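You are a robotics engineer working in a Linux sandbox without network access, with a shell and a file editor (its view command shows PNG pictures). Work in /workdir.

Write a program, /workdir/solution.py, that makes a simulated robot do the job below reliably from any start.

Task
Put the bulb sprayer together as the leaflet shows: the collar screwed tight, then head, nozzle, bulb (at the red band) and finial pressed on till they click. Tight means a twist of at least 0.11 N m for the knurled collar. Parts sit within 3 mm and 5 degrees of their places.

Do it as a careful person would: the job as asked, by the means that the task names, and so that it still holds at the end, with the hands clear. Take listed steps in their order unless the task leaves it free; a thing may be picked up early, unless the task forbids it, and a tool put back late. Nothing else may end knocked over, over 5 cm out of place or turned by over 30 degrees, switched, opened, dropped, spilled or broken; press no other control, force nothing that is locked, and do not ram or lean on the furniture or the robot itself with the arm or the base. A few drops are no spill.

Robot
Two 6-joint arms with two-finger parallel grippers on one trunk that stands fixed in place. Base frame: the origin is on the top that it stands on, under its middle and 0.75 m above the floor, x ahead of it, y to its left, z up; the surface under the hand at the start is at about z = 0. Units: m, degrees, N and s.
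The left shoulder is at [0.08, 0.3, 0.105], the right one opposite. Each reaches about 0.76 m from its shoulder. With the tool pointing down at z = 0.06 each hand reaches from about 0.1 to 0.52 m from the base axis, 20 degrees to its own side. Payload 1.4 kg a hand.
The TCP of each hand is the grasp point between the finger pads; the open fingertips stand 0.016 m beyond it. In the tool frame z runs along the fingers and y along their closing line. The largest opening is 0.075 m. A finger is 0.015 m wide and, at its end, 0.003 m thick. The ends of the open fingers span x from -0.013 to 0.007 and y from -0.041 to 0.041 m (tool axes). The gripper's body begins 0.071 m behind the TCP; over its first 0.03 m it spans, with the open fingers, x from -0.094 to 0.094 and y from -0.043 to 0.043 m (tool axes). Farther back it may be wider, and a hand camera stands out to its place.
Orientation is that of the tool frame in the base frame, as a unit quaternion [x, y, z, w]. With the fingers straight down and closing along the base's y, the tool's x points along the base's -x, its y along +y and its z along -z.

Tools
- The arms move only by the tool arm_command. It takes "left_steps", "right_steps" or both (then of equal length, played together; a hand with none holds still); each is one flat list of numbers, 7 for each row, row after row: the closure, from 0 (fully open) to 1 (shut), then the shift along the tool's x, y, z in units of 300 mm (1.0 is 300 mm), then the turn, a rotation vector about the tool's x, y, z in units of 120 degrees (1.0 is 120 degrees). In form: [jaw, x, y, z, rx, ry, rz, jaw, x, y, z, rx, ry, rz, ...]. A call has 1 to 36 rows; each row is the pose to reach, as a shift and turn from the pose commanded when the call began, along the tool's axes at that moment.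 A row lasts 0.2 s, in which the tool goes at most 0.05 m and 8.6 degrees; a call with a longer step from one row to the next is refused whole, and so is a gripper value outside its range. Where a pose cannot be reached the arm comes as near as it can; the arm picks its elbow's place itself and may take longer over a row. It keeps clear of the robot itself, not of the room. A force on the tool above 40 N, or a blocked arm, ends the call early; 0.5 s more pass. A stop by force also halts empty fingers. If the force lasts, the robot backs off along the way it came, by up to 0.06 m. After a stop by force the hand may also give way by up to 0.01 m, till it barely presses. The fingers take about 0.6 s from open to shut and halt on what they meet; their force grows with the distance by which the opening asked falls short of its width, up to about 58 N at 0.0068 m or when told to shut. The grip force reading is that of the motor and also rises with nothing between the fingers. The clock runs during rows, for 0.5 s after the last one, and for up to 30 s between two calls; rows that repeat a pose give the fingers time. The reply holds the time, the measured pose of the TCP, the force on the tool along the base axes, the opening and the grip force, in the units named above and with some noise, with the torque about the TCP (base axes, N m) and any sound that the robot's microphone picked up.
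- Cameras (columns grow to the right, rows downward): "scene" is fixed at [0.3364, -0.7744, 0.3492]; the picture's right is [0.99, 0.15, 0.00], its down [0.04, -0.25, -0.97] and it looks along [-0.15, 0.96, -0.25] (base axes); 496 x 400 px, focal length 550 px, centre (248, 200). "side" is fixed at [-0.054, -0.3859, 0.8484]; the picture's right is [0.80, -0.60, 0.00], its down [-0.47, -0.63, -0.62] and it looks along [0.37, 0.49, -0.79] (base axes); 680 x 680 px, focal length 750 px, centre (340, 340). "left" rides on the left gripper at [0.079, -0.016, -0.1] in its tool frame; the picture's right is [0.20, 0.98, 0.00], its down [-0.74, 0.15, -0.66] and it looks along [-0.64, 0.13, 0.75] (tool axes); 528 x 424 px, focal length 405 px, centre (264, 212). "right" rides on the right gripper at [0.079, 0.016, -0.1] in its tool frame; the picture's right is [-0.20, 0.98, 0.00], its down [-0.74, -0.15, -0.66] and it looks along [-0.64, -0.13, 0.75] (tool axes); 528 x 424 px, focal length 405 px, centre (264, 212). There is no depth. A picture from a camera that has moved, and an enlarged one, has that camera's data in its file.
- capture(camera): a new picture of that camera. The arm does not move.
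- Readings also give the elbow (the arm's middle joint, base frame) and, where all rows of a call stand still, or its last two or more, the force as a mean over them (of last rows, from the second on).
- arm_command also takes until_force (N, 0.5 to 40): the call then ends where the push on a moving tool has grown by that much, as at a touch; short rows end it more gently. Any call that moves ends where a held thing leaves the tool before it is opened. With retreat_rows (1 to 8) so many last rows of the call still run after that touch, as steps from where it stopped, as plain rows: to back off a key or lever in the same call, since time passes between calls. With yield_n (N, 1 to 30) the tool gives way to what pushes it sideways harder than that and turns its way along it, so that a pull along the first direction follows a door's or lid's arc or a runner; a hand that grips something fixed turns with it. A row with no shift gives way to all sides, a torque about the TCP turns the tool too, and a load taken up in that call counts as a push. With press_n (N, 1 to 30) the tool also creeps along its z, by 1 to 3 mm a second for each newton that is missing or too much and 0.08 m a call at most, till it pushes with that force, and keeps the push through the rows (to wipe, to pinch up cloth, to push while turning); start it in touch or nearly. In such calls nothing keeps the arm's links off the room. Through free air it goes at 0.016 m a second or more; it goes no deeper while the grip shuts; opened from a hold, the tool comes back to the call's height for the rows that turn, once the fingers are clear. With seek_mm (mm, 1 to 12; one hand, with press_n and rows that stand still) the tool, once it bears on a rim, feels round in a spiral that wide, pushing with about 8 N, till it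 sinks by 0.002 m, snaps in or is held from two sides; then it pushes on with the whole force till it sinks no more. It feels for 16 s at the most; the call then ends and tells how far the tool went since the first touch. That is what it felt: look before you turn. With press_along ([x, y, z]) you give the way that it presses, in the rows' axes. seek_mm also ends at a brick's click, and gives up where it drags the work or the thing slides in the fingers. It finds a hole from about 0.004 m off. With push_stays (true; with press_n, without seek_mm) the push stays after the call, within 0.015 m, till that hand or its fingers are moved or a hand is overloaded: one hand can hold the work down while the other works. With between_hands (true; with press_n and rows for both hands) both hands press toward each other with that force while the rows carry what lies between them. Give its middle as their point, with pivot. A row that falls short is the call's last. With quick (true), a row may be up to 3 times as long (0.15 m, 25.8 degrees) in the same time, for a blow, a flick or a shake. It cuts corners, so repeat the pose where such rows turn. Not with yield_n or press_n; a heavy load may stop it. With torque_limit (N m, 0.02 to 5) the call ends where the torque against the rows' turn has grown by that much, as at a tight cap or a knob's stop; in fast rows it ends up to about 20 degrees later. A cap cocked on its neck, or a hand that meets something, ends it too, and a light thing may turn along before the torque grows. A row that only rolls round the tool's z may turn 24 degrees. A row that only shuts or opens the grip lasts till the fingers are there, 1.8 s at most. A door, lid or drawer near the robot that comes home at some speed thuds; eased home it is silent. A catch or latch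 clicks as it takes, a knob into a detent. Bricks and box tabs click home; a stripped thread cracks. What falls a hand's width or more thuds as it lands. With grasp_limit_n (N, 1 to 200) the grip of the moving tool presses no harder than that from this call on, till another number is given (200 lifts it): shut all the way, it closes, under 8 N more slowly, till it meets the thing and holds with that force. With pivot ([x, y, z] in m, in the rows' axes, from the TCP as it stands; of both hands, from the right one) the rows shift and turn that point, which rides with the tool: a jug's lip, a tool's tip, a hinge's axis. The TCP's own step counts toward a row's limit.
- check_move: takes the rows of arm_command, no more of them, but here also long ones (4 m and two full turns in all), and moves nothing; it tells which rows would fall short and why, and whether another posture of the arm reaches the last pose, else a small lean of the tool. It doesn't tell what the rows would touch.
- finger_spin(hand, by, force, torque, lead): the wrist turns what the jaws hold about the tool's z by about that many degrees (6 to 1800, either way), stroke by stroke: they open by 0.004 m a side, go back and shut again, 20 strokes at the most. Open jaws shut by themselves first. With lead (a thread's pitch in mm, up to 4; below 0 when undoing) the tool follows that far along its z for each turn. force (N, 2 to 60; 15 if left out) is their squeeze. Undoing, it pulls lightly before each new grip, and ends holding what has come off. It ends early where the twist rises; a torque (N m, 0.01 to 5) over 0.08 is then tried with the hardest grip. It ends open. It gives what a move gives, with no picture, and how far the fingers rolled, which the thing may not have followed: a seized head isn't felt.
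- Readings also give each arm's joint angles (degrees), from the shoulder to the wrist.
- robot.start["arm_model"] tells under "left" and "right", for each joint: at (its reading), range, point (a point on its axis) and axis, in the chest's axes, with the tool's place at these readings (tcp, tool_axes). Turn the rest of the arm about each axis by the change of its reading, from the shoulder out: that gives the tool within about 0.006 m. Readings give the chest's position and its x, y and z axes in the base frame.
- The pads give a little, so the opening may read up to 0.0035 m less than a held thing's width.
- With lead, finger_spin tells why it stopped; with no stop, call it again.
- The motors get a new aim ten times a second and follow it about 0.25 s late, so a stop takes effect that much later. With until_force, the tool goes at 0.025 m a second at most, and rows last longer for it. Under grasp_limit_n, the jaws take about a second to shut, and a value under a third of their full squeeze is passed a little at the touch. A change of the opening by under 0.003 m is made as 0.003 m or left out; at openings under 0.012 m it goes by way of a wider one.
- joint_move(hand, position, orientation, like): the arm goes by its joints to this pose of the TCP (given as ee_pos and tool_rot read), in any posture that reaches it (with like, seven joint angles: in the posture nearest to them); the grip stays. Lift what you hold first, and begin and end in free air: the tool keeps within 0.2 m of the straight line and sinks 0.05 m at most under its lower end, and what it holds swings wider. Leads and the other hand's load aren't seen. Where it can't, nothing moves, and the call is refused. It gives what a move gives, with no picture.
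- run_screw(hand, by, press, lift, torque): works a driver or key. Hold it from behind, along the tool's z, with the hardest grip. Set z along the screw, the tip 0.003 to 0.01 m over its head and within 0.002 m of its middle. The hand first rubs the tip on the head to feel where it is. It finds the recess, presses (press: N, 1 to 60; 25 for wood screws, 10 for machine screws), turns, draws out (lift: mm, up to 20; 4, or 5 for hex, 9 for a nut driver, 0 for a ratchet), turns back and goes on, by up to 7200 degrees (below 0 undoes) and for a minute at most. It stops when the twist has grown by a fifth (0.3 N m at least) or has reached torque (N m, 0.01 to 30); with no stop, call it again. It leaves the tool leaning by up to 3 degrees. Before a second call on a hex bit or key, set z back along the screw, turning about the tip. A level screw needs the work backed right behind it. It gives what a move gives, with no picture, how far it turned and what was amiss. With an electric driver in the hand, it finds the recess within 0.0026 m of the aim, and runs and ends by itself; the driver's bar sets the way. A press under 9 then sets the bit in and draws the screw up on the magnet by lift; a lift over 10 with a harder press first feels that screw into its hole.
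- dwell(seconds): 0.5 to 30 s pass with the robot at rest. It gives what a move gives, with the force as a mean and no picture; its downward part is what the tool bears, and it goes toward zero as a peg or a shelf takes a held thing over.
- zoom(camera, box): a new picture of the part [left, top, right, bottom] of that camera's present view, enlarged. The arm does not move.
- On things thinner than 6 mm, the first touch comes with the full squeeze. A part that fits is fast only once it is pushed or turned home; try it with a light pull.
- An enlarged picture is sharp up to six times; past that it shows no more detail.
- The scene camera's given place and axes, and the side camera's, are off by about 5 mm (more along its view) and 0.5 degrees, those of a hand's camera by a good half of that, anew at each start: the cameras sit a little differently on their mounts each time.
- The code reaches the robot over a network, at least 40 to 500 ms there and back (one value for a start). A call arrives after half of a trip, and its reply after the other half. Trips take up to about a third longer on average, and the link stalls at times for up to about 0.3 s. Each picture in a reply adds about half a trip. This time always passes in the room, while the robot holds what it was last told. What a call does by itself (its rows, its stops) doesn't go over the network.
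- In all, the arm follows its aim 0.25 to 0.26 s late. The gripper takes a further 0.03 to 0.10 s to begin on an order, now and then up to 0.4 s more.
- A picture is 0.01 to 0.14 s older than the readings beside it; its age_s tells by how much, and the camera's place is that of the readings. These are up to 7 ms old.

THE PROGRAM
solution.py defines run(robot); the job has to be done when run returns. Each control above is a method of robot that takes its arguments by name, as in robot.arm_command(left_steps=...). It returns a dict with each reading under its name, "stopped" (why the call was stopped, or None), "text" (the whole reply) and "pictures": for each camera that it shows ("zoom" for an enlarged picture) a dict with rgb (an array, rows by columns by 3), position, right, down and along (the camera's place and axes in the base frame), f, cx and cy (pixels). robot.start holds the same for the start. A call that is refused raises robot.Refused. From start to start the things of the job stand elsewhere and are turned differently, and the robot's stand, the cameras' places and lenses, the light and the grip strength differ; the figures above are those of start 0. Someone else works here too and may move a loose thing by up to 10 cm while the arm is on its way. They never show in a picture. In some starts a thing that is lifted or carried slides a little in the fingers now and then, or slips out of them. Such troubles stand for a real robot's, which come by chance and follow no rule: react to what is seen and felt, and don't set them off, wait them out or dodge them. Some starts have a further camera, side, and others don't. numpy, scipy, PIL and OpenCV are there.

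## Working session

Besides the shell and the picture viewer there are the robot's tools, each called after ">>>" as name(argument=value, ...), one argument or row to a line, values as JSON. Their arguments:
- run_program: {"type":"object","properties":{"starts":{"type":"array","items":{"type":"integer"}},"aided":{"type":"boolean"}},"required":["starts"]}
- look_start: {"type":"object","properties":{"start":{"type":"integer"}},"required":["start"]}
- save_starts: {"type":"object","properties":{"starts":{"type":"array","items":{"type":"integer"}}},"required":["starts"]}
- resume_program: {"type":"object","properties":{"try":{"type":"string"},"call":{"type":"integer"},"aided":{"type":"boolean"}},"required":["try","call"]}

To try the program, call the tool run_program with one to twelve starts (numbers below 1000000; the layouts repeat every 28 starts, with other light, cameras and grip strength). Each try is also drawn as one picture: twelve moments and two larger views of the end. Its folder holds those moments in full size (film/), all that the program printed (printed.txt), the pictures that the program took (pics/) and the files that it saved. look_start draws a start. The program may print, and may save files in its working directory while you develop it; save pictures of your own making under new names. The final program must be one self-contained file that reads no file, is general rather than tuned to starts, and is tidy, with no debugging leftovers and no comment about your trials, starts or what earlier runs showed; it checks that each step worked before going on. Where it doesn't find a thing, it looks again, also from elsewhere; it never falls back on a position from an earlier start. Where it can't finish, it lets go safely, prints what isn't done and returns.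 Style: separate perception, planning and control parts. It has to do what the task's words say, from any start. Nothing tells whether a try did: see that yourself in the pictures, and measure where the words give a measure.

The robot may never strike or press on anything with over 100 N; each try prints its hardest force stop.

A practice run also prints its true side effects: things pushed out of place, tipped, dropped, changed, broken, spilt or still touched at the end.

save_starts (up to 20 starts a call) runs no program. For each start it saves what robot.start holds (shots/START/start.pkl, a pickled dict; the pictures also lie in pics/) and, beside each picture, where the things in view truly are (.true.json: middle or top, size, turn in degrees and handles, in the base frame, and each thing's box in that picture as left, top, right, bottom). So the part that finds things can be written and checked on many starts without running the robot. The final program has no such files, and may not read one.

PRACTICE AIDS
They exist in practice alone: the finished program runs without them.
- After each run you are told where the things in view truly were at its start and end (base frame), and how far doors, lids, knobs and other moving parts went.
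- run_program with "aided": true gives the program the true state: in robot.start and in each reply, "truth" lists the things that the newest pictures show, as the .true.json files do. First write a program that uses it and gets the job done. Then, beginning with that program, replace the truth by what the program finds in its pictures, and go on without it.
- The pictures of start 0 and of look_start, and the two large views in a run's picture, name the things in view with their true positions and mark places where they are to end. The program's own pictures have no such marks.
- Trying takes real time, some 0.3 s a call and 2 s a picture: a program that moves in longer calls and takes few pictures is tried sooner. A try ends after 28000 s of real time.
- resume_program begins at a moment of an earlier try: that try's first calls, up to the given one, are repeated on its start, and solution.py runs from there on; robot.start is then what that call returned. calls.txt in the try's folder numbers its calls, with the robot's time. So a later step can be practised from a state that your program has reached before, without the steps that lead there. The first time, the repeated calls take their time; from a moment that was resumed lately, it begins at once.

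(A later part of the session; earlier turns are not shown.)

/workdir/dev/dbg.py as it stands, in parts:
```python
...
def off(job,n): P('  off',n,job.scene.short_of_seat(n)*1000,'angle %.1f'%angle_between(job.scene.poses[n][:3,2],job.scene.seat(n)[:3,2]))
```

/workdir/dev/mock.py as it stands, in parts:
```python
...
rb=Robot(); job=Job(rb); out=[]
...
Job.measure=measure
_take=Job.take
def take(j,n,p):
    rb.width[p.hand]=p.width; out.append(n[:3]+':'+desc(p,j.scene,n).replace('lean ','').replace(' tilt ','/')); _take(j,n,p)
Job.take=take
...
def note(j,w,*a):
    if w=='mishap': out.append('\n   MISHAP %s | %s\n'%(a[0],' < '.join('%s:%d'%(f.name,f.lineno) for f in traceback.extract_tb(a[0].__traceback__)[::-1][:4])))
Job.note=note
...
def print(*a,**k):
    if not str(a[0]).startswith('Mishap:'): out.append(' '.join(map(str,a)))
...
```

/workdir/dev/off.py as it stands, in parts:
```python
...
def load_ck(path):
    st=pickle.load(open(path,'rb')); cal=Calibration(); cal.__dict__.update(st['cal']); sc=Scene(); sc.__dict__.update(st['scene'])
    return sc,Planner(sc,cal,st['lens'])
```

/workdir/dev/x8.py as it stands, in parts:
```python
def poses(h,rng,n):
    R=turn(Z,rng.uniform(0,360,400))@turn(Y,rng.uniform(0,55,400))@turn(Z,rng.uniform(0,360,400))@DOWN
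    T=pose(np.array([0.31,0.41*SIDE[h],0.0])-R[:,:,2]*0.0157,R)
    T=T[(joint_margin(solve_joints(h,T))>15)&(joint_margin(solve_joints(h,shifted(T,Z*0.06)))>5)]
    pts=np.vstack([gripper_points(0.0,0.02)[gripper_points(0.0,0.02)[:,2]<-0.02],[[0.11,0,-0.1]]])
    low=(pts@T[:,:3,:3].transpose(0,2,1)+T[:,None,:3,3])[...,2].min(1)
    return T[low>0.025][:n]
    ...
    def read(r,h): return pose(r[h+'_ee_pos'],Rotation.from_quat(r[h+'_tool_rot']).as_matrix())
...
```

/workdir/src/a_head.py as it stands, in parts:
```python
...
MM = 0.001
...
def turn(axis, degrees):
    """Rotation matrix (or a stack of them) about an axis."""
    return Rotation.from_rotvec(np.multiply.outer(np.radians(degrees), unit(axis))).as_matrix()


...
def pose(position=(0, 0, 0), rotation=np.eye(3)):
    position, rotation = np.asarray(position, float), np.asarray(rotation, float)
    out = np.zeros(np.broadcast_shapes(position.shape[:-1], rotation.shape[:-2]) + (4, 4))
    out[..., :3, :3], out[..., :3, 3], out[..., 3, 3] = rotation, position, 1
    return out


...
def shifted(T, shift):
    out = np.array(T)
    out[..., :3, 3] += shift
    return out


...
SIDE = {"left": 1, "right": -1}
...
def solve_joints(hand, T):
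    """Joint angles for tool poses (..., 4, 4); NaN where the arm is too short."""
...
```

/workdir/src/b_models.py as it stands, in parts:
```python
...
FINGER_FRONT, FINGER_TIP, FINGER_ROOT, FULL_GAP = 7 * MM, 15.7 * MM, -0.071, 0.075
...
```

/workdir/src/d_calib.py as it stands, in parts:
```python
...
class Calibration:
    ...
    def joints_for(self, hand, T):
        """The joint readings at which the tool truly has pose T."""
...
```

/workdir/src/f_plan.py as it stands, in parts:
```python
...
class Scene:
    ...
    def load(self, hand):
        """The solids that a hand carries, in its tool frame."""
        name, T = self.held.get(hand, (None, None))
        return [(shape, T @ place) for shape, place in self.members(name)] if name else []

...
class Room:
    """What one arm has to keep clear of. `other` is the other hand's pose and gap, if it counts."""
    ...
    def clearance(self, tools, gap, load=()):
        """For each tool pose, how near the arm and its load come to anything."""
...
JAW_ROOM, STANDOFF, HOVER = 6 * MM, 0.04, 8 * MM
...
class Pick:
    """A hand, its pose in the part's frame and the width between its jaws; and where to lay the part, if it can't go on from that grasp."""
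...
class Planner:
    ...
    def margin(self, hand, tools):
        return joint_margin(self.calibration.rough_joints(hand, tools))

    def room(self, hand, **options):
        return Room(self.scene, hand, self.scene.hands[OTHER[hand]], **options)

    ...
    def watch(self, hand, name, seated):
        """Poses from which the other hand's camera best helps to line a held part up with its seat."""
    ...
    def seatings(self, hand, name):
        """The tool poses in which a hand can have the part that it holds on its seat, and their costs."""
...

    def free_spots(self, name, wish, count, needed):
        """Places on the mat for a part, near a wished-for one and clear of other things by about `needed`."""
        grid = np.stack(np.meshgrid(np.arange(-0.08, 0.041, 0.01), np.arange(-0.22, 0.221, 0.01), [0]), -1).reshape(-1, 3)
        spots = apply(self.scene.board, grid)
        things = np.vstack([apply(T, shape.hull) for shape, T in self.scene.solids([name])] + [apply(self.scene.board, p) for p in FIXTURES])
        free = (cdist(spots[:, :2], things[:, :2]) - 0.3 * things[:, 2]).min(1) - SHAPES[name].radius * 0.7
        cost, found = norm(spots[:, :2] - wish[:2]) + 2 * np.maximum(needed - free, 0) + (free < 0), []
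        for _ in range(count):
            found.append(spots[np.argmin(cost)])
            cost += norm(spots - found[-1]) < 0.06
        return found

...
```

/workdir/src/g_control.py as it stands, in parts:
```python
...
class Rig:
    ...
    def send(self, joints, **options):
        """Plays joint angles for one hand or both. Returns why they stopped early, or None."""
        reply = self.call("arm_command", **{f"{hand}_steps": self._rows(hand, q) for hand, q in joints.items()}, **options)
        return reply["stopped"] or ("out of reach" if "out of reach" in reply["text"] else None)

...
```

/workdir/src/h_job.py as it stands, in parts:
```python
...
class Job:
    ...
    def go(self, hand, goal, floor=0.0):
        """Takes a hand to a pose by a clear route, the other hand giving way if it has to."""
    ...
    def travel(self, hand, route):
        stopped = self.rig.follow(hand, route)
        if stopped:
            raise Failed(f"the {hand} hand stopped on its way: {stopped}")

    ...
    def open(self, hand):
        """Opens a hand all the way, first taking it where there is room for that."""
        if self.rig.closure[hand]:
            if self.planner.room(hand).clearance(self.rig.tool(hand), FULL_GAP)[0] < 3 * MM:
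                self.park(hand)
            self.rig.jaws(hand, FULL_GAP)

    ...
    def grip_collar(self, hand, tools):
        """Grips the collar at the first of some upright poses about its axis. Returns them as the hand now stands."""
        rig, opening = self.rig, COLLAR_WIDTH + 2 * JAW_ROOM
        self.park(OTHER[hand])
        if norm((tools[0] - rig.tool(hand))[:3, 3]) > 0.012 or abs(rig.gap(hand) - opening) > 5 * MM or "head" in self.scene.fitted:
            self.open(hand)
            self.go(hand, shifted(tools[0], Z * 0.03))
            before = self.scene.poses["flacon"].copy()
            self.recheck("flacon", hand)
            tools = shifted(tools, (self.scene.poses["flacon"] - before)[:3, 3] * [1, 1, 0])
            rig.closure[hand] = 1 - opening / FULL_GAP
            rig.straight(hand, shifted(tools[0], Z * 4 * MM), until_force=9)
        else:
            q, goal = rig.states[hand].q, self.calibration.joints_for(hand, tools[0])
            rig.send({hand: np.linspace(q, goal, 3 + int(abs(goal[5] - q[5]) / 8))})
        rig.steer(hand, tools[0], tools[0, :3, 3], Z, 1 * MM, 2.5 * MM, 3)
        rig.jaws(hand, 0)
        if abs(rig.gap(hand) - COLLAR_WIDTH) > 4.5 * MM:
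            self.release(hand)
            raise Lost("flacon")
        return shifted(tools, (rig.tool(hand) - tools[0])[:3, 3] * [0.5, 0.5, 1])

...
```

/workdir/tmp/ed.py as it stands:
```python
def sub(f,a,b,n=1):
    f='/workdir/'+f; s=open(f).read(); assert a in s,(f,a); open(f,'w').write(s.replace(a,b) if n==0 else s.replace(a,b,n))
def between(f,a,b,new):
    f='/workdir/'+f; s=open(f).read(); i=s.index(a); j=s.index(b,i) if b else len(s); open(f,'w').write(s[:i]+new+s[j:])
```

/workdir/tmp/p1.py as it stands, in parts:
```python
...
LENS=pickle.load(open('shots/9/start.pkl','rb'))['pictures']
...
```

View /workdir/tmp/a.png

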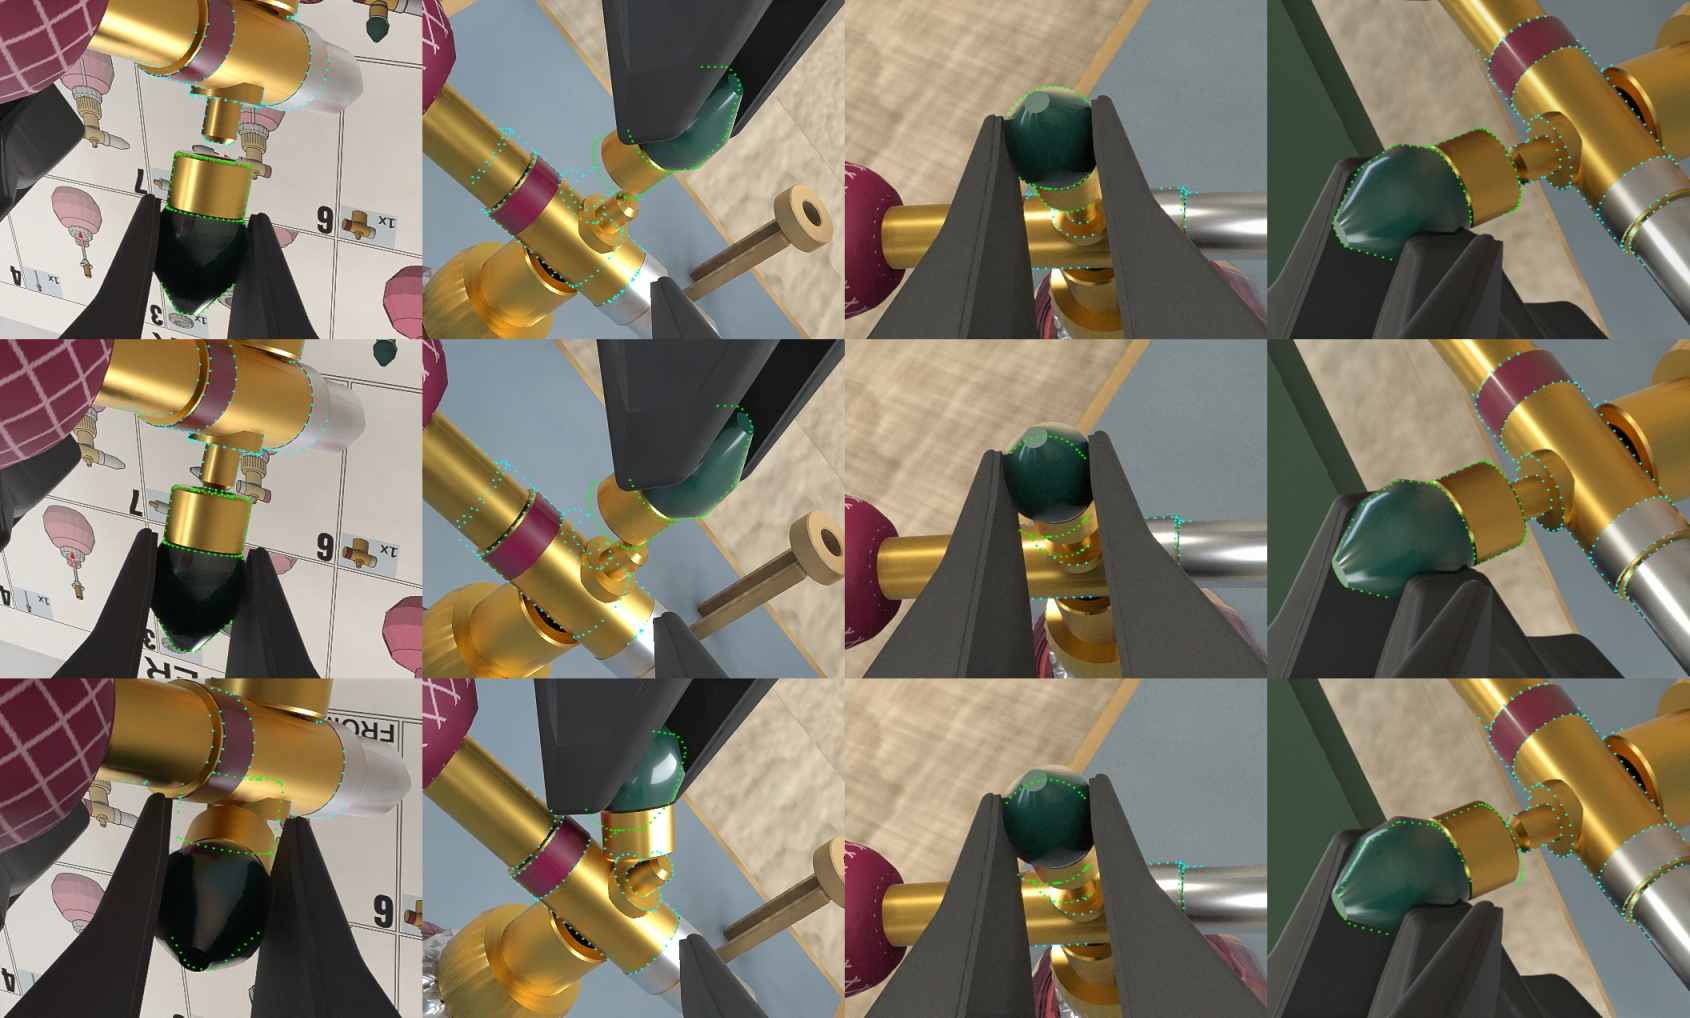

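```bash
cd /workdir; awk '/take ring/{f=1} /checkpoint fitring/{f=0} f{print}' runs/030_start22/log.txt | grep -v "cand" | cut -c1-330 | awk '!/  fit/ || (n++%4==0)' | head -90
```

```text
take ring right lean 0  #71
   #74 171s arm_command {} r F[-0.1  2.6  1.8] T[-0.11, -0.03, -0.05] gap75.0  right hand out of reach, approached as far as the arm can: row 1 (row 1: the arm would meet the robot's body; short by 0.006 m and 1.0 degrees)
MISHAP #74 the right hand stopped on its way: out of reach | travel:1776 < go:1771 < take:1908 < take:2295
== checkpoint mishap74 call 74 real 190s
take ring right lean 0  #74
   #75 173s arm_command {} r F[-0.2 -4.7 -2.9] T[0.05, 0.03, 0.04] gap75.0  right hand out of reach, approached as far as the arm can: row 1 (row 1: the arm would meet the robot's body; short by 0.017 m and 3.0 degrees)
MISHAP #75 the right hand stopped on its way: out of reach | travel:1776 < go:1771 < take:1908 < take:2295
== checkpoint mishap75 call 75 real 193s
take ring right lean 0  #75
  fit019 ring d[-1.1 -1.9  1.1] a0.2 s0.55 c0.79 n218; views
  steer 0.7/1.6 0.9/0.3
  steer 1.7/5.1 0.8/1.6 0.3/0.3
  fit023 ring d[-3.9  1.9 -0.6] a10.1 s0.40 c0.82 n293; flacon d[-1.6  1.   0.8] a0.1 s0.51 c0.78 n88; views [-1.7  0.2 -0.7]
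  steer 2.0/2.6 1.0/0.2 0.9/0.2 0.5/-0.1 0.6/0.1 0.7/0.3 0.3/-0.2
  fit027 ring d[-3.6  3.1  1.6] a1.8 s0.41 c0.84 n290; flacon d[-0.2  0.4  0.4] a0.3 s0.53 c0.73 n118; views [-0.3  0.5  0.3]
  lined  off ring [-0.2 -0.1 24.6] angle 1.2
   #102 205s arm_command {'until_force': 8} r F[-1.2 -3.2 -2.3] T[-0.04, 0.03, 0.03] gap31.9 STOP stopped in row 2 (right hand): the force on the tool changed by as much as was asked; the 
  fit031 ring d[-4.2  3.5  2.5] a1.3 s0.45 c0.84 n276; flacon d[-1.2  0.7  0.9] a0.2 s0.57 c0.67 n105; views [-1.2  0.8  0.9]
MISHAP #104 the ring is not where it was | measure:1894 < put_on:2030 < fit:2054 < persist:2148
== checkpoint mishap104 call 104 real 243s
   #106 208s arm_command {'until_force': 8} r F[-2.1 -4.9 -3. ] T[0.02, 0.0, -0.02] gap31.9  
   #108 214s arm_command {'until_force': 8} r F[-3.1 -2.2  0.4] T[0.03, -0.08, 0.02] gap30.3 STOP stopped in row 1 (right hand): the force on the tool changed by as much as was asked; the 
  locate ring 0.00 None 0
  locate ring 0.77 [242.4 -99.8   7.2] 4
take ring right lean 0  #121
  steer 0.2/3.5 0.6/2.0 0.6/-0.1
  fit037 ring d[ 2.1 -1.6 -0. ] a0.3 s0.31 c0.82 n251; flacon d[ 1.4  0.5 -1.8] a0.4 s0.66 c0.67 n116; views [-2.  -1.2  0.9]
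  steer 0.5/6.6 1.4/4.6 1.1/1.5 1.2/-0.5 0.2/0.0
  fit041 ring d[ 2.1 -2.5  0.1] a4.7 s0.32 c0.84 n243; flacon d[ 0.  -0.8 -0.4] a0.2 s0.76 c0.76 n79; views [ 0.7 -0.2 -0. ]
  steer 1.6/4.9 0.5/1.5
  fit045 ring d[ 0.9 -0.9  2.3] a2.6 s0.39 c0.81 n233; flacon d[-0.4 -0.2  2.5] a0.2 s0.59 c0.71 n82; views [-0.6 -1.8  1.8]
  steer 1.0/3.8 0.9/2.2 0.9/1.0 0.6/0.2 0.9/-0.6 0.6/-0.3 1.9/1.5 0.3/-0.5
  fit049 ring d[-0.1 -0.   0.1] a3.2 s0.46 c0.83 n233; flacon d[ 1.  -0.7  0.7] a0.2 s0.68 c0.75 n76; views [ 1.  -0.9  0.5]
  steer 1.0/4.8 1.0/2.5 0.9/1.1 1.2/-1.6 0.3/-0.7
  fit053 ring d[ 0.7 -1.   1. ] a1.7 s0.35 c0.81 n232; flacon d[-0.8  0.2  1.2] a0.1 s0.59 c0.76 n78; views [-1.  -0.7  0.7]
  lined  off ring [ 0.9 -0.8 23.7] angle 0.4
   #162 295s arm_command {'until_force': 8} r F[-1.4 -4.6 -2. ] T[0.0, -0.03, 0.01] gap32.4 STOP stopped in row 3 (right hand): the force on the tool changed by as much as was asked; the 
  fit057 ring d[-0.1 -0.1  0.2] a0.4 s0.40 c0.81 n222; flacon d[ 0.4 -1.2  1.4] a0.1 s0.51 c0.72 n73; views [ 1.3 -0.1 -0.1]
  entered  off ring [ 2.4  0.2 22.4] angle 1.1
  steer 1.6/2.1 0.4/0.0
  fit061 ring d[ 0.1 -0.1  0.2] a0.8 s0.41 c0.81 n236; flacon d[0.6 0.  1.3] a0.1 s0.55 c0.74 n73; views [ 0.5 -0.9  0.7]
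  steer 0.4/2.9 1.1/0.9 1.1/0.9 0.8/1.8 1.3/2.0 1.3/-0.6 0.5/-0.6 0.6/-0.6
  fit065 ring d[-0.1  0.2 -0.4] a0.5 s0.39 c0.80 n235; flacon d[-0.4 -0.8  0.9] a0.1 s0.41 c0.68 n76; views [-0.2  0.  -0.5]
  lined  off ring [-0.  -0.3 24.5] angle 0.1
   #179 308s arm_command {'until_force': 8} r F[-2.4 -7.2 -2.7] T[0.01, -0.06, 0.01] gap32.4 STOP stopped in row 3 (right hand): the force on the tool changed by as much as was asked; the 
  fit069 ring d[ 0.7 -0.7  0.9] a3.1 s0.32 c0.81 n227; flacon d[ 0.2 -0.9  0.6] a0.2 s0.60 c0.73 n75; views [ 0.5 -0.4  0.1]
  entered  off ring [ 1.  -0.5 22.1] angle 2.6
  steer 1.4/2.1 1.0/0.6 0.2/0.4
  fit073 ring d[-0.7  0.5 -0.3] a2.3 s0.38 c0.80 n235; flacon d[ 1.  -0.7  2. ] a0.1 s0.50 c0.74 n74; views [ 1.1  0.2 -0.8]
  lined  off ring [-0.6  0.1 25.2] angle 2.0
   #187 314s arm_command {'until_force': 8} r F[-2.3 -5.4 -1.7] T[0.0, -0.07, -0.03] gap32.4 STOP stopped in row 3 (right hand): the force on the tool changed by as much as was asked; the 
  fit077 ring d[ 0. -0. -0.] a0.3 s0.42 c0.81 n233; flacon d[ 0.7 -1.5  1.1] a0.0 s0.41 c0.71 n71; views [ 1.1 -0.3 -0.1]
  entered  off ring [-1.2 -0.5 22.6] angle 1.8
MISHAP #189 the ring does not go on | put_on:2044 < fit:2054 < persist:2148
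== checkpoint mishap189 call 189 real 341s
   #191 317s arm_command {'until_force': 8} r F[-2.6 -6.1 -3. ] T[0.06, -0.1, 0.02] gap32.4  
MISHAP #191 no place to lay the ring down | laying:1522 < regroup:2138 < persist:2147
== checkpoint mishap191 call 191 real 344s
  fit081 ring d[ 0.2 -0.3  0.6] a0.0 s0.38 c0.81 n226; flacon d[-1.7  1.5 -0.5] a0.4 s0.46 c0.77 n72; views [ 0.8  0.5 -0.3]
  steer 1.8/4.2 0.5/1.8 0.6/0.7 0.4/0.7
  fit085 ring d[-0.4  0.6 -1. ] a0.2 s0.38 c0.79 n223; flacon d[-0.3  0.2 -1.2] a0.1 s0.74 c0.70 n65; views [-0.4 -0.9  0.9]
  steer 1.4/2.6 1.2/1.4 0.7/0.5 0.6/0.3 0.4/-0.0
  fit089 ring d[ 0.2  0.2 -1.1] a1.2 s0.35 c0.81 n226; flacon d[-0.8 -0.3  0.8] a0.1 s0.58 c0.65 n65; views [-0.4 -0.2  0.7]
  steer 1.8/3.2 0.5/1.4 0.5/0.7 0.9/0.3 0.1/-0.3
  fit093 ring d[-0.3  0.3 -0.1] a3.9 s0.39 c0.79 n217; flacon d[ 0.7  0.1 -0.5] a0.1 s0.74 c0.73 n69; views [ 0.3  0.2 -0.4]
  steer 0.8/0.0 1.0/-0.9 0.8/-0.2 0.7/-0.5 0.3/0.4
  fit097 ring d[ 0.  -0.1  0.2] a1.2 s0.40 c0.83 n222; flacon d[-0.1 -0.3  0.1] a0.1 s0.88 c0.76 n67; views [-0.2 -0.2  0.4]
  lined  off ring [ 0.1 -0.  25.1] angle 1.0
   #224 344s arm_command {'until_force': 8} r F[1.2 0.3 1. ] T[-0.01, -0.01, -0.01] gap32.4 STOP stopped in row 6 (right hand): the force on the tool changed by as much as was asked; the 
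  fit101 ring d[ 0.3 -0.2 -0.7] a2.7 s0.41 c0.74 n164; flacon d[ 1.  -0.1 -0.4] a0.1 s0.75 c0.57 n71; views [ 0.1 -0.6  0.7]
  entered  off ring [-0.6 -0.6  1.3] angle 3.4
```

```bash
cd /workdir; python3 - <<'E'
import cv2,numpy as np
R='runs/030_start22/'
ims=[cv2.imread(R+f) for f in ['fit024_ring.jpg','fit028_ring.jpg','fit062_ring.jpg']]
ims2=[cv2.imread(R+f) for f in ['fit066_ring.jpg','fit094_ring.jpg']]+[cv2.imread('runs/030_start5/fit025_ring.jpg')]
im=np.hstack([np.vstack(ims),np.vstack(ims2)])
cv2.imwrite('tmp/a.png',cv2.resize(im,None,fx=0.9,fy=0.9,interpolation=cv2.INTER_AREA))
E
```

```text
(no output)
```

View /workdir/tmp/a.png

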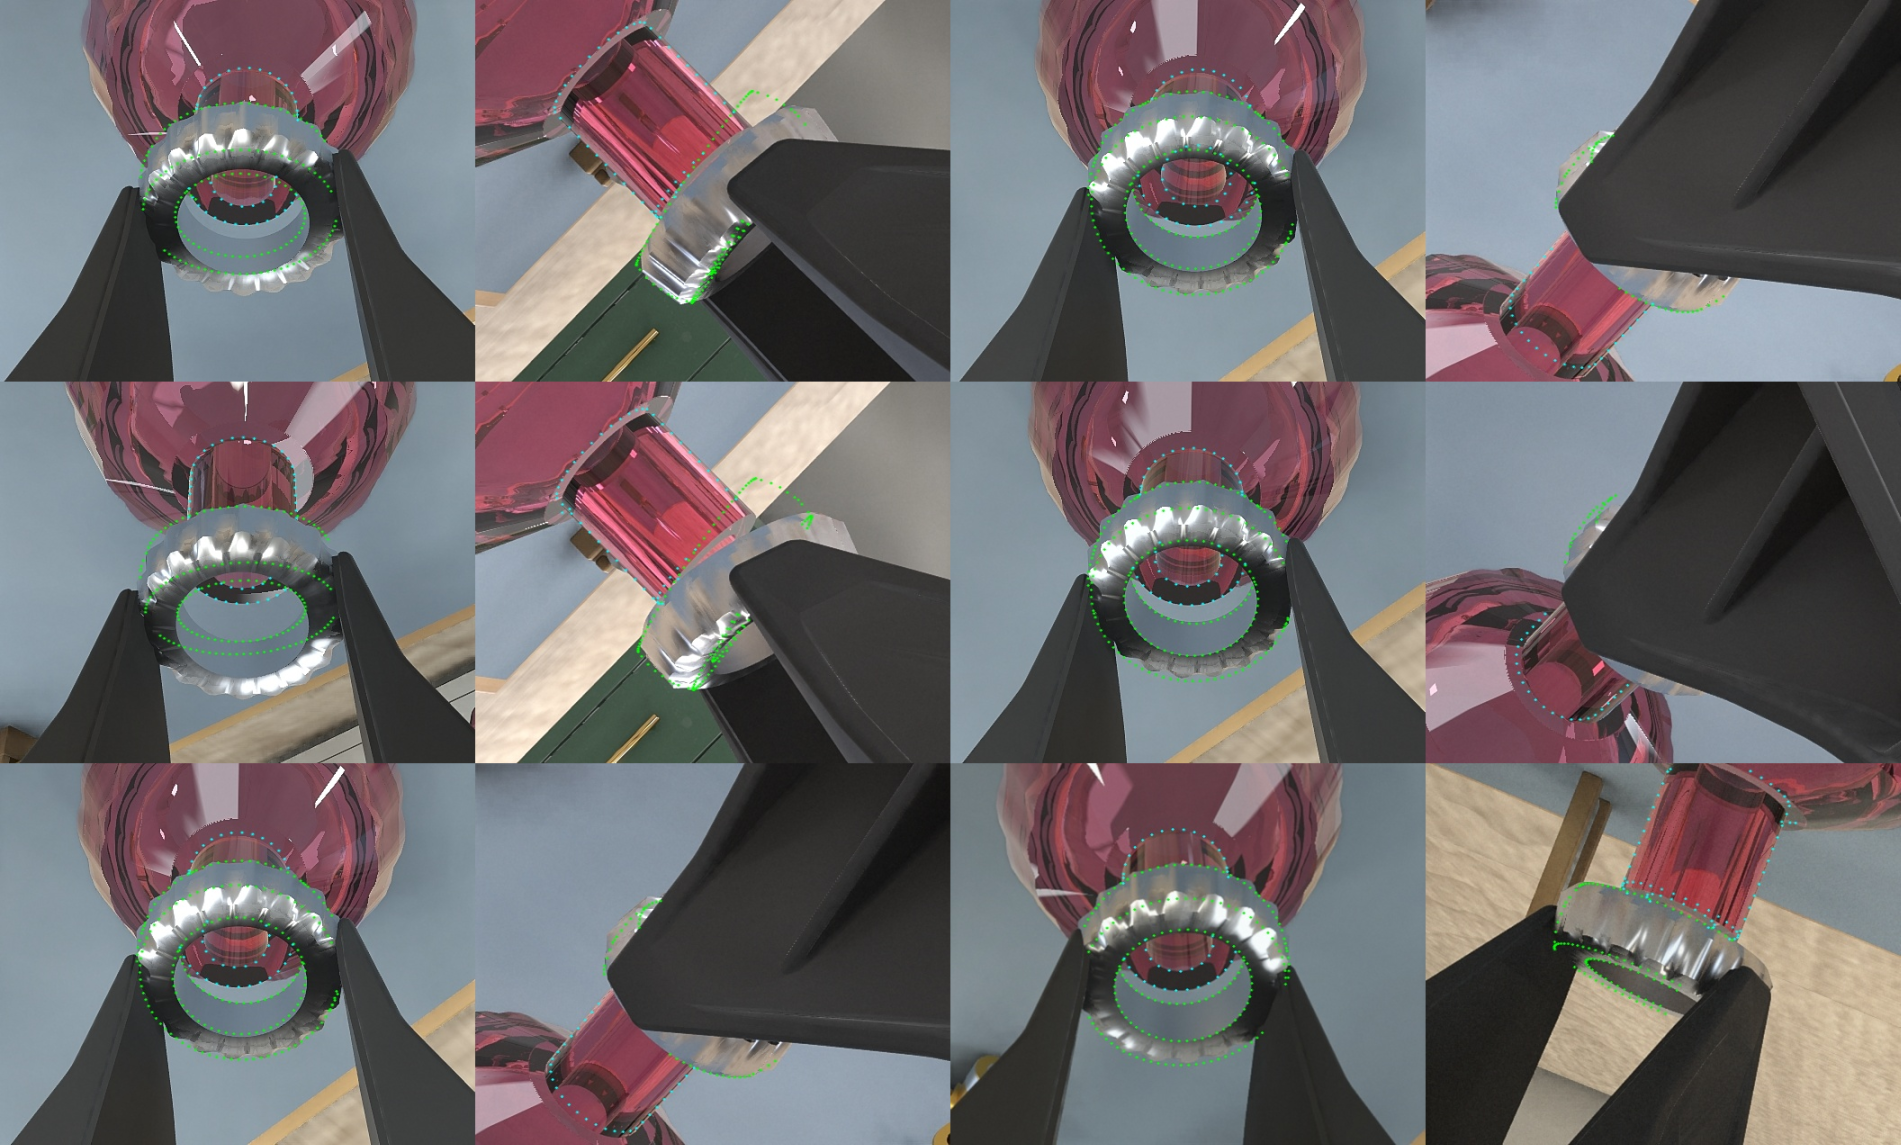

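```bash
cd /workdir; cat > tmp/e1.py <<'E'
exec(open('tmp/ed.py').read())
sub('src/h_job.py','''            q, goal = rig.states[hand].q, self.calibration.joints_for(hand, tools[0])
            rig.send({hand: np.linspace(q, goal, 3 + int(abs(goal[5] - q[5]) / 8))})
''','''            self.travel(hand, self.planner.swivel(hand, shifted(tools[0], Z * 4 * MM)))
''')
sub('src/f_plan.py','''    def free_spots(self''','''    def swivel(self, hand, goal):
        """Poses that turn an upright hand on the spot to a goal, the way round that its wrist can go."""
        start = self.scene.hands[hand][0]
        swing = solve_joints(hand, goal) - solve_joints(hand, start)
        yaw = SIDE[hand] * (swing[5] - swing[0])
        steps = np.linspace(yaw, 0, 2 + int(abs(yaw) / 7.5))
        return pose(goal[:3, 3], turn(Z, -steps) @ goal[:3, :3])

    def free_spots(self''')
E
python3 tmp/e1.py
cat >> dev/mock.py <<'E'
E
python3 - <<'E'
s=open('/workdir/dev/mock.py').read()
s=s.replace("    if w=='mishap': out.append(","    if w=='mishap' and os.environ.get('DUMP'):\n        pickle.dump(dict(cal=j.calibration.__dict__,scene=j.scene.__dict__,lens=LENS,pick=PICK[-1] if PICK else None),open('tmp/mock%s.pkl'%arg,'wb')); _p(arg,*out,a[0],flush=True); os._exit(0)\n    if w=='mishap': out.append(")
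s=s.replace("    rb.width[p.hand]=p.width;","    PICK.append((n,p.__dict__)); rb.width[p.hand]=p.width;").replace("_take=Job.take","PICK=[]; _take=Job.take")
open('/workdir/dev/mock.py','w').write(s)
E
echo 3 2 18 22 25 27 10 15 23 5 | tr ' ' '\n' | DUMP=1 xargs -P 2 -I{} timeout 200 python3 dev/mock.py {} | cut -c1-250
```

```text
3 fla:r -15/14 LAY rin:r 0/0 the left hand has no view of the ring's seat
18 fla:r -10/9 LAY rin:l 0/0 tub:l -15/14 col:l 0/0 gcl32 gcl32 gcl32 gcl32 gcl32 hea:r -70/30 noz:r -90/0 fla:l 20/19 bul:r 90/0 fla:l -5/75 fin:r 60/39 no clear route for the right hand
2 fla:r -10/9 LAY rin:l 0/0 tub:l -15/14 col:l 0/0 gcl32 gcl32 gcl32 gcl32 gcl32 hea:r -75/25 noz:r -90/0 fla:l 20/19 bul:r 90/0 fla:l -10/75 fin:l -150/29 LAY no clear route for the left hand
25 fla:r -10/9 LAY rin:l 0/0 tub:l -15/14 col:l 0/0 gcl32 gcl32 gcl32 gcl32 gcl32 hea:l 105/3 LAY hea:r -65/36 noz:r -90/0 fla:l 25/24 bul:r 90/0 fla:l -5/75 fin:r 45/35 no clear route for the right hand
22 fla:l -10/10 LAY rin:r 0/0 tub:l -15/14 col:l 0/0 gcl32 gcl32 gcl32 gcl32 gcl32 hea:l 115/14 LAY hea:l -65/36 gcl22 noz:r -90/0 fla:l -5/15 bul:r 90/0 fla:l -10/60 fin:l -65/34 no clear route for the left hand
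10 fla:l -10/9 LAY rin:r 5/4 tub:l -15/14 col:l 0/0 gcl32 gcl32 gcl32 gcl32 gcl32 hea:r 80/21 the head can't be put on as it is held
15 fla:l -10/9 LAY rin:l 0/0 tub:l -15/14 col:l 0/0 gcl32 gcl32 gcl32 gcl32 gcl32 no way to take the head
27 fla:l -10/9 LAY rin:l 0/0 tub:l -15/14 col:l 0/0 gcl32 gcl32 gcl32 gcl32 gcl32 hea:l 75/25 gcl19 noz:r -90/0 fla:l -5/15 bul:r 90/0 fla:l -10/60 fin:l 55/25 no clear route for the left hand
5 fla:l -10/9 LAY rin:l 0/0 tub:l -15/14 col:l -30/29 LAY no clear route for the left hand
23 fla:l -10/9 LAY rin:l 0/0 tub:l -15/14 col:l 0/0 gcl32 gcl32 gcl32 gcl32 gcl32 hea:r 70/31 noz:r -90/0 fla:l -5/15 bul:r 90/0 fla:l -5/60 no way to take the finial
```

```bash
cd /workdir; python3 - <<'E'
import cv2,numpy as np,glob,json
fs=sorted(glob.glob('runs/030_start22/pics/*zoom*.png')); print(len(fs),fs[:30])
ims=[cv2.imread(f) for f in fs[1:4]]+[cv2.imread(f) for f in sorted(glob.glob('runs/030_start5/pics/*zoom*.png'))[1:4]]
cv2.imwrite('tmp/a.png',np.vstack([np.hstack(ims[:3]),np.hstack(ims[3:])]))
E
```

```text
120 ['runs/030_start22/pics/080_zoom.png', 'runs/030_start22/pics/097_zoom.png', 'runs/030_start22/pics/108_zoom.png', 'runs/030_start22/pics/109_zoom.png', 'runs/030_start22/pics/113_zoom.png', 'runs/030_start22/pics/114_zoom.png', 'runs/030_start22/pics/122_zoom.png', 'runs/030_start22/pics/123_zoom.png', 'runs/030_start22/pics/126_zoom.png', 'runs/030_start22/pics/127_zoom.png', 'runs/030_start22/pics/149_zoom.png', 'runs/030_start22/pics/159_zoom.png', 'runs/030_start22/pics/160_zoom.png', 'runs/030_start22/pics/166_zoom.png', 'runs/030_start22/pics/167_zoom.png', 'runs/030_start22/pics/170_zoom.png', 'runs/030_start22/pics/171_zoom.png', 'runs/030_start22/pics/181_zoom.png', 'runs/030_start22/pics/182_zoom.png', 'runs/030_start22/pics/188_zoom.png',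 'runs/030_start22/pics/189_zoom.png', 'runs/030_start22/pics/191_zoom.png', 'runs/030_start22/pics/192_zoom.png', 'runs/030_start22/pics/195_zoom.png', 'runs/030_start22/pics/196_zoom.png', 'runs/030_start22/pics/206_zoom.png', 'runs/030_start22/pics/207_zoom.png', 'runs/030_start22/pics/209_zoom.png', 'runs/030_start22/pics/210_zoom.png', 'runs/030_start22/pics/214_zoom.png']
```

View /workdir/tmp/a.png

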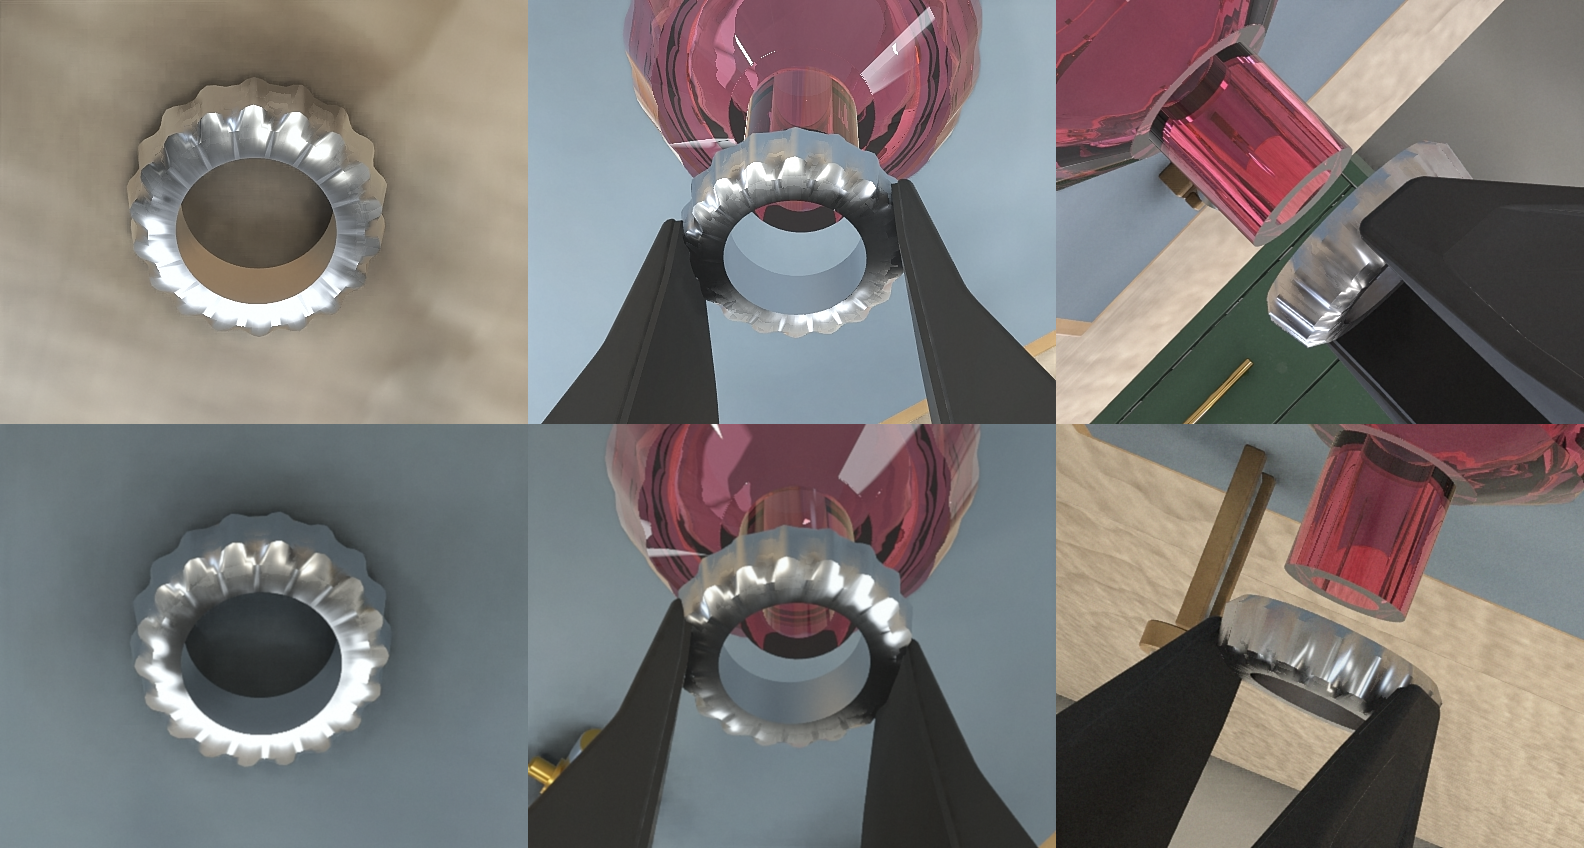

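```bash
cd /workdir; sed -n 1,94p src/b_models.py; cat > tmp/q.py <<'E'
exec(open('dev/off.py').read())
for s in (18,2,25,22,27,5):
    sc,pl=load_ck('tmp/mock%d.pkl'%s); n,p=pickle.load(open('tmp/mock%d.pkl'%s,'rb'))['pick']; p=Pick(**p); h=p.hand
    goal=shifted(sc.poses[n]@p.grasp,Z*STANDOFF); R=pl.room(h)
    print(s,n,h,sc.poses[n][:3,3],sc.poses['flacon'][:3,3],'start',R.clearance(sc.hands[h][0],FULL_GAP),'goal full',R.clearance(goal,FULL_GAP),'narrow',R.clearance(goal,p.width+0.012),'alone',Room(sc,h).clearance(goal,FULL_GAP),pl.margin(h,goal),solve_joints(h,goal).round(),solve_joints(h,sc.hands[h][0]).round())
sc,pl=load_ck('tmp/mock3.pkl'); seated=pl.seatings('right','ring')[0][0]; print(sc.poses['flacon'][:3,3],solve_joints('right',seated))
W=pl.watch('right','ring',seated); print(len(W)); 
for t in W: print(solve_joints('left',t).round(),pl.room('left').clearance([t,sc.hands['left'][0]],FULL_GAP))
E
timeout 100 python3 tmp/q.py
```

```text
# ======================================================================================
# Models of the parts and of the gripper
# ======================================================================================

NONE, BRASS, SILVER, GLASS, RED, GREEN, WHITE, WOOD, DARK = range(9)


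class Lathe:
    """A turned solid. Its outline is rows of radius and height (mm), from the foot outward and up,
    each with the material of the face that begins there."""

    GRID = 0.25 * MM
    REACH = 0.012

    def __init__(self, rows, placed=np.eye(4)):
        rows = np.array(rows, float)
        self.rz, self.material, self.placed = rows[:, :2] * MM, rows[:, 2].astype(int), placed
        self.along = unit(np.roll(self.rz, -1, 0) - self.rz)
        self.normal = np.column_stack([self.along[:, 1], -self.along[:, 0]])
        self.low = self.rz[:, 1].min() - self.REACH
        size = np.array([self.rz[:, 0].max(), self.rz[:, 1].max() - self.low]) + self.REACH
        cells = np.stack(np.meshgrid(*(np.arange(0, s, self.GRID) for s in size), indexing="ij"), -1) + [0, self.low]
        nearest, inside = np.full(cells.shape[:2], np.inf), np.zeros(cells.shape[:2], bool)
        for a, b in zip(self.rz, np.roll(self.rz, -1, 0)):
            if a[0] or b[0]:
                share = np.clip((cells - a) @ (b - a) / ((b - a) @ (b - a)), 0, 1)
                nearest = np.minimum(nearest, norm(cells - a - share[..., None] * (b - a)))
            if a[1] != b[1]:
                crossing = a[0] + (cells[..., 1] - a[1]) * (b[0] - a[0]) / (b[1] - a[1])
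                inside ^= ((a[1] > cells[..., 1]) != (b[1] > cells[..., 1])) & (cells[..., 0] < crossing)
        self.field = np.where(inside, -nearest, nearest).astype(np.float32)

    def distance(self, points):
        """Signed distance of points (in the part's frame) from the surface."""
        local = (points - self.placed[:3, 3]) @ self.placed[:3, :3]
        r, z = np.hypot(local[..., 0], local[..., 1]) / self.GRID, (local[..., 2] - self.low) / self.GRID
        i, j = np.minimum(r, self.field.shape[0] - 1), np.clip(z, 0, self.field.shape[1] - 1)
        return self.field[(i + 0.5).astype(int), (j + 0.5).astype(int)] + np.hypot(r - i, z - j) * self.GRID

    @staticmethod
    def _spun(rz, phi):
        rz = np.broadcast_to(rz, (len(phi), 2))
        return np.column_stack([rz[:, 0] * np.cos(phi), rz[:, 0] * np.sin(phi), rz[:, 1]])

    def edges(self, eye, spacing):
        """Edges that an eye (in the part's frame) could see, as rows of point, tangent,
        direction into the face, material of that face and material beyond the edge."""
        eye = (eye - self.placed[:3, 3]) @ self.placed[:3, :3]
        far, bearing = np.hypot(eye[0], eye[1]), np.arctan2(eye[1], eye[0])
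        found = []

        def add(rz, phi, tangent, inward, material, beyond):
            found.append(np.column_stack([self._spun(rz, phi), tangent, inward, np.tile([material, beyond], (len(phi), 1))]))

        for i, (r, z) in enumerate(self.rz):
            before, after = self.material[i - 1], self.material[i]
            end = self.rz[(i + 1) % len(self.rz)]
            if r > 0:
                phi = np.linspace(0, 2 * np.pi, max(12, int(2 * np.pi * r / spacing)), endpoint=False) + bearing
                facing = [self.normal[k, 0] * (far * np.cos(phi - bearing) - r) + self.normal[k, 1] * (eye[2] - z) > 0 for k in (i - 1, i)]
                convex = self.normal[i - 1] @ self.along[i] < 0
                crease = before != after or self.along[i - 1] @ self.along[i] < 0.6
                for use, way, material, beyond in ((facing[0] & ~facing[1] & convex, -self.along[i - 1], before, NONE),
                                                   (facing[1] & ~facing[0] & convex, self.along[i], after, NONE),
                                                   (facing[0] & facing[1] & crease, self.along[i], after, before)):
                    if material != NONE and use.any():
                        add((r, z), phi[use], self._spun((1, 0), phi[use] + np.pi / 2), self._spun(way, phi[use]), material, beyond)
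            nr, nz = self.normal[i]
            if nr > 0.1 and after != NONE and abs(nr * r - nz * (eye[2] - z)) < nr * far:
                count = max(1, int(norm(end - (r, z)) / spacing))
                rz = self.rz[i] + np.outer((np.arange(count) + 0.5) / count, end - self.rz[i])
                for sign in (1, -1):
                    phi = np.full(count, bearing + sign * np.arccos((nr * r - nz * (eye[2] - z)) / (nr * far)))
                    add(rz, phi, self._spun(self.along[i], phi), -self._spun(self.normal[i], phi), after, NONE)
        rows = np.vstack(found) if found else np.zeros((0, 11))
        R = self.placed[:3, :3]
        return np.column_stack([apply(self.placed, rows[:, :3]), rows[:, 3:6] @ R.T, rows[:, 6:9] @ R.T, rows[:, 9:]])

    def rims(self):
        """Points round each corner of the outline."""
        return apply(self.placed, np.vstack([self._spun(rz, np.radians(np.arange(0, 360, 22.5))) for rz in self.rz if rz[0]]))

    def skin(self, spacing):
        """Points spread over the surface, as rows of point, outward normal and material."""
        found = []
        for start, end, normal, material in zip(self.rz, np.roll(self.rz, -1, 0), self.normal, self.material):
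            count = max(1, round(norm(end - start) / spacing))
            for k in range(count if start[0] or end[0] else 0):
                rz = start + (end - start) * (k + 0.5) / count
                phi = np.linspace(0, 2 * np.pi, max(4, int(2 * np.pi * rz[0] / spacing)), endpoint=False) + 0.4 * k
                found.append(np.column_stack([apply(self.placed, self._spun(rz, phi)),
                                              self._spun(normal, phi) @ self.placed[:3, :3].T, np.full(len(phi), material)]))
        return np.vstack(found)

18 finial right [0.2484 0.2206 0.0195] [0.2444 0.0154 0.009 ] start [0.021] goal full [-0.0026] narrow [0.0118] alone [-0.0026] 50.30521458240182 [68. 34. 79. 28. 83. -8.] [ 41.  -7. 128.  23.  52.  50.]
2 finial left [0.126 0.243 0.026] [0.243 0.02  0.009] start [0.0062] goal full [-0.0016] narrow [0.0162] alone [-0.0016] 11.345338779846614 [  3.  -5. 136.  77.  78.  22.] [ 27.  -6. 155. -38.  43.  71.]
25 finial right [0.1208 0.1938 0.0063] [0.243 0.02  0.009] start [0.021] goal full [-0.003] narrow [0.007] alone [0.0266] 62.451932919914356 [81. 24. 95. 25. 85. -8.] [ 44. -10. 132.  18.  58.  58.]
22 finial left [0.2718 0.2356 0.0195] [0.2424 0.0196 0.009 ] start [0.0087] goal full [-0.0002] narrow [0.0088] alone [-0.0002] 18.79673836739606 [-18.   9. 121.  69.  62.  52.] [ 34. -19. 149.  -7.  64.  68.]
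27 finial left [0.1754 0.2947 0.0063] [0.2428 0.02   0.009 ] start [0.0087] goal full [-0.0095] narrow [0.0041] alone [-0.0095] 12.542938392821227 [ 29. -38. 144.  76. 116.  95.] [ 34. -19. 149.  -7.  64.  68.]
5 collar left [0.374 0.199 0.009] [0.2425 0.0197 0.009 ] start [0.0037] goal full [0.0209] narrow [0.0239] alone [0.0209] 51.66263499185975 [ 19.  -4. 124.  31.  95.   9.] [ 19.  -1. 130.  21.  95.   9.]
[0.243 0.02  0.009] [ 67.0779  20.484   89.526   69.99    90.     -93.7558]
0
```

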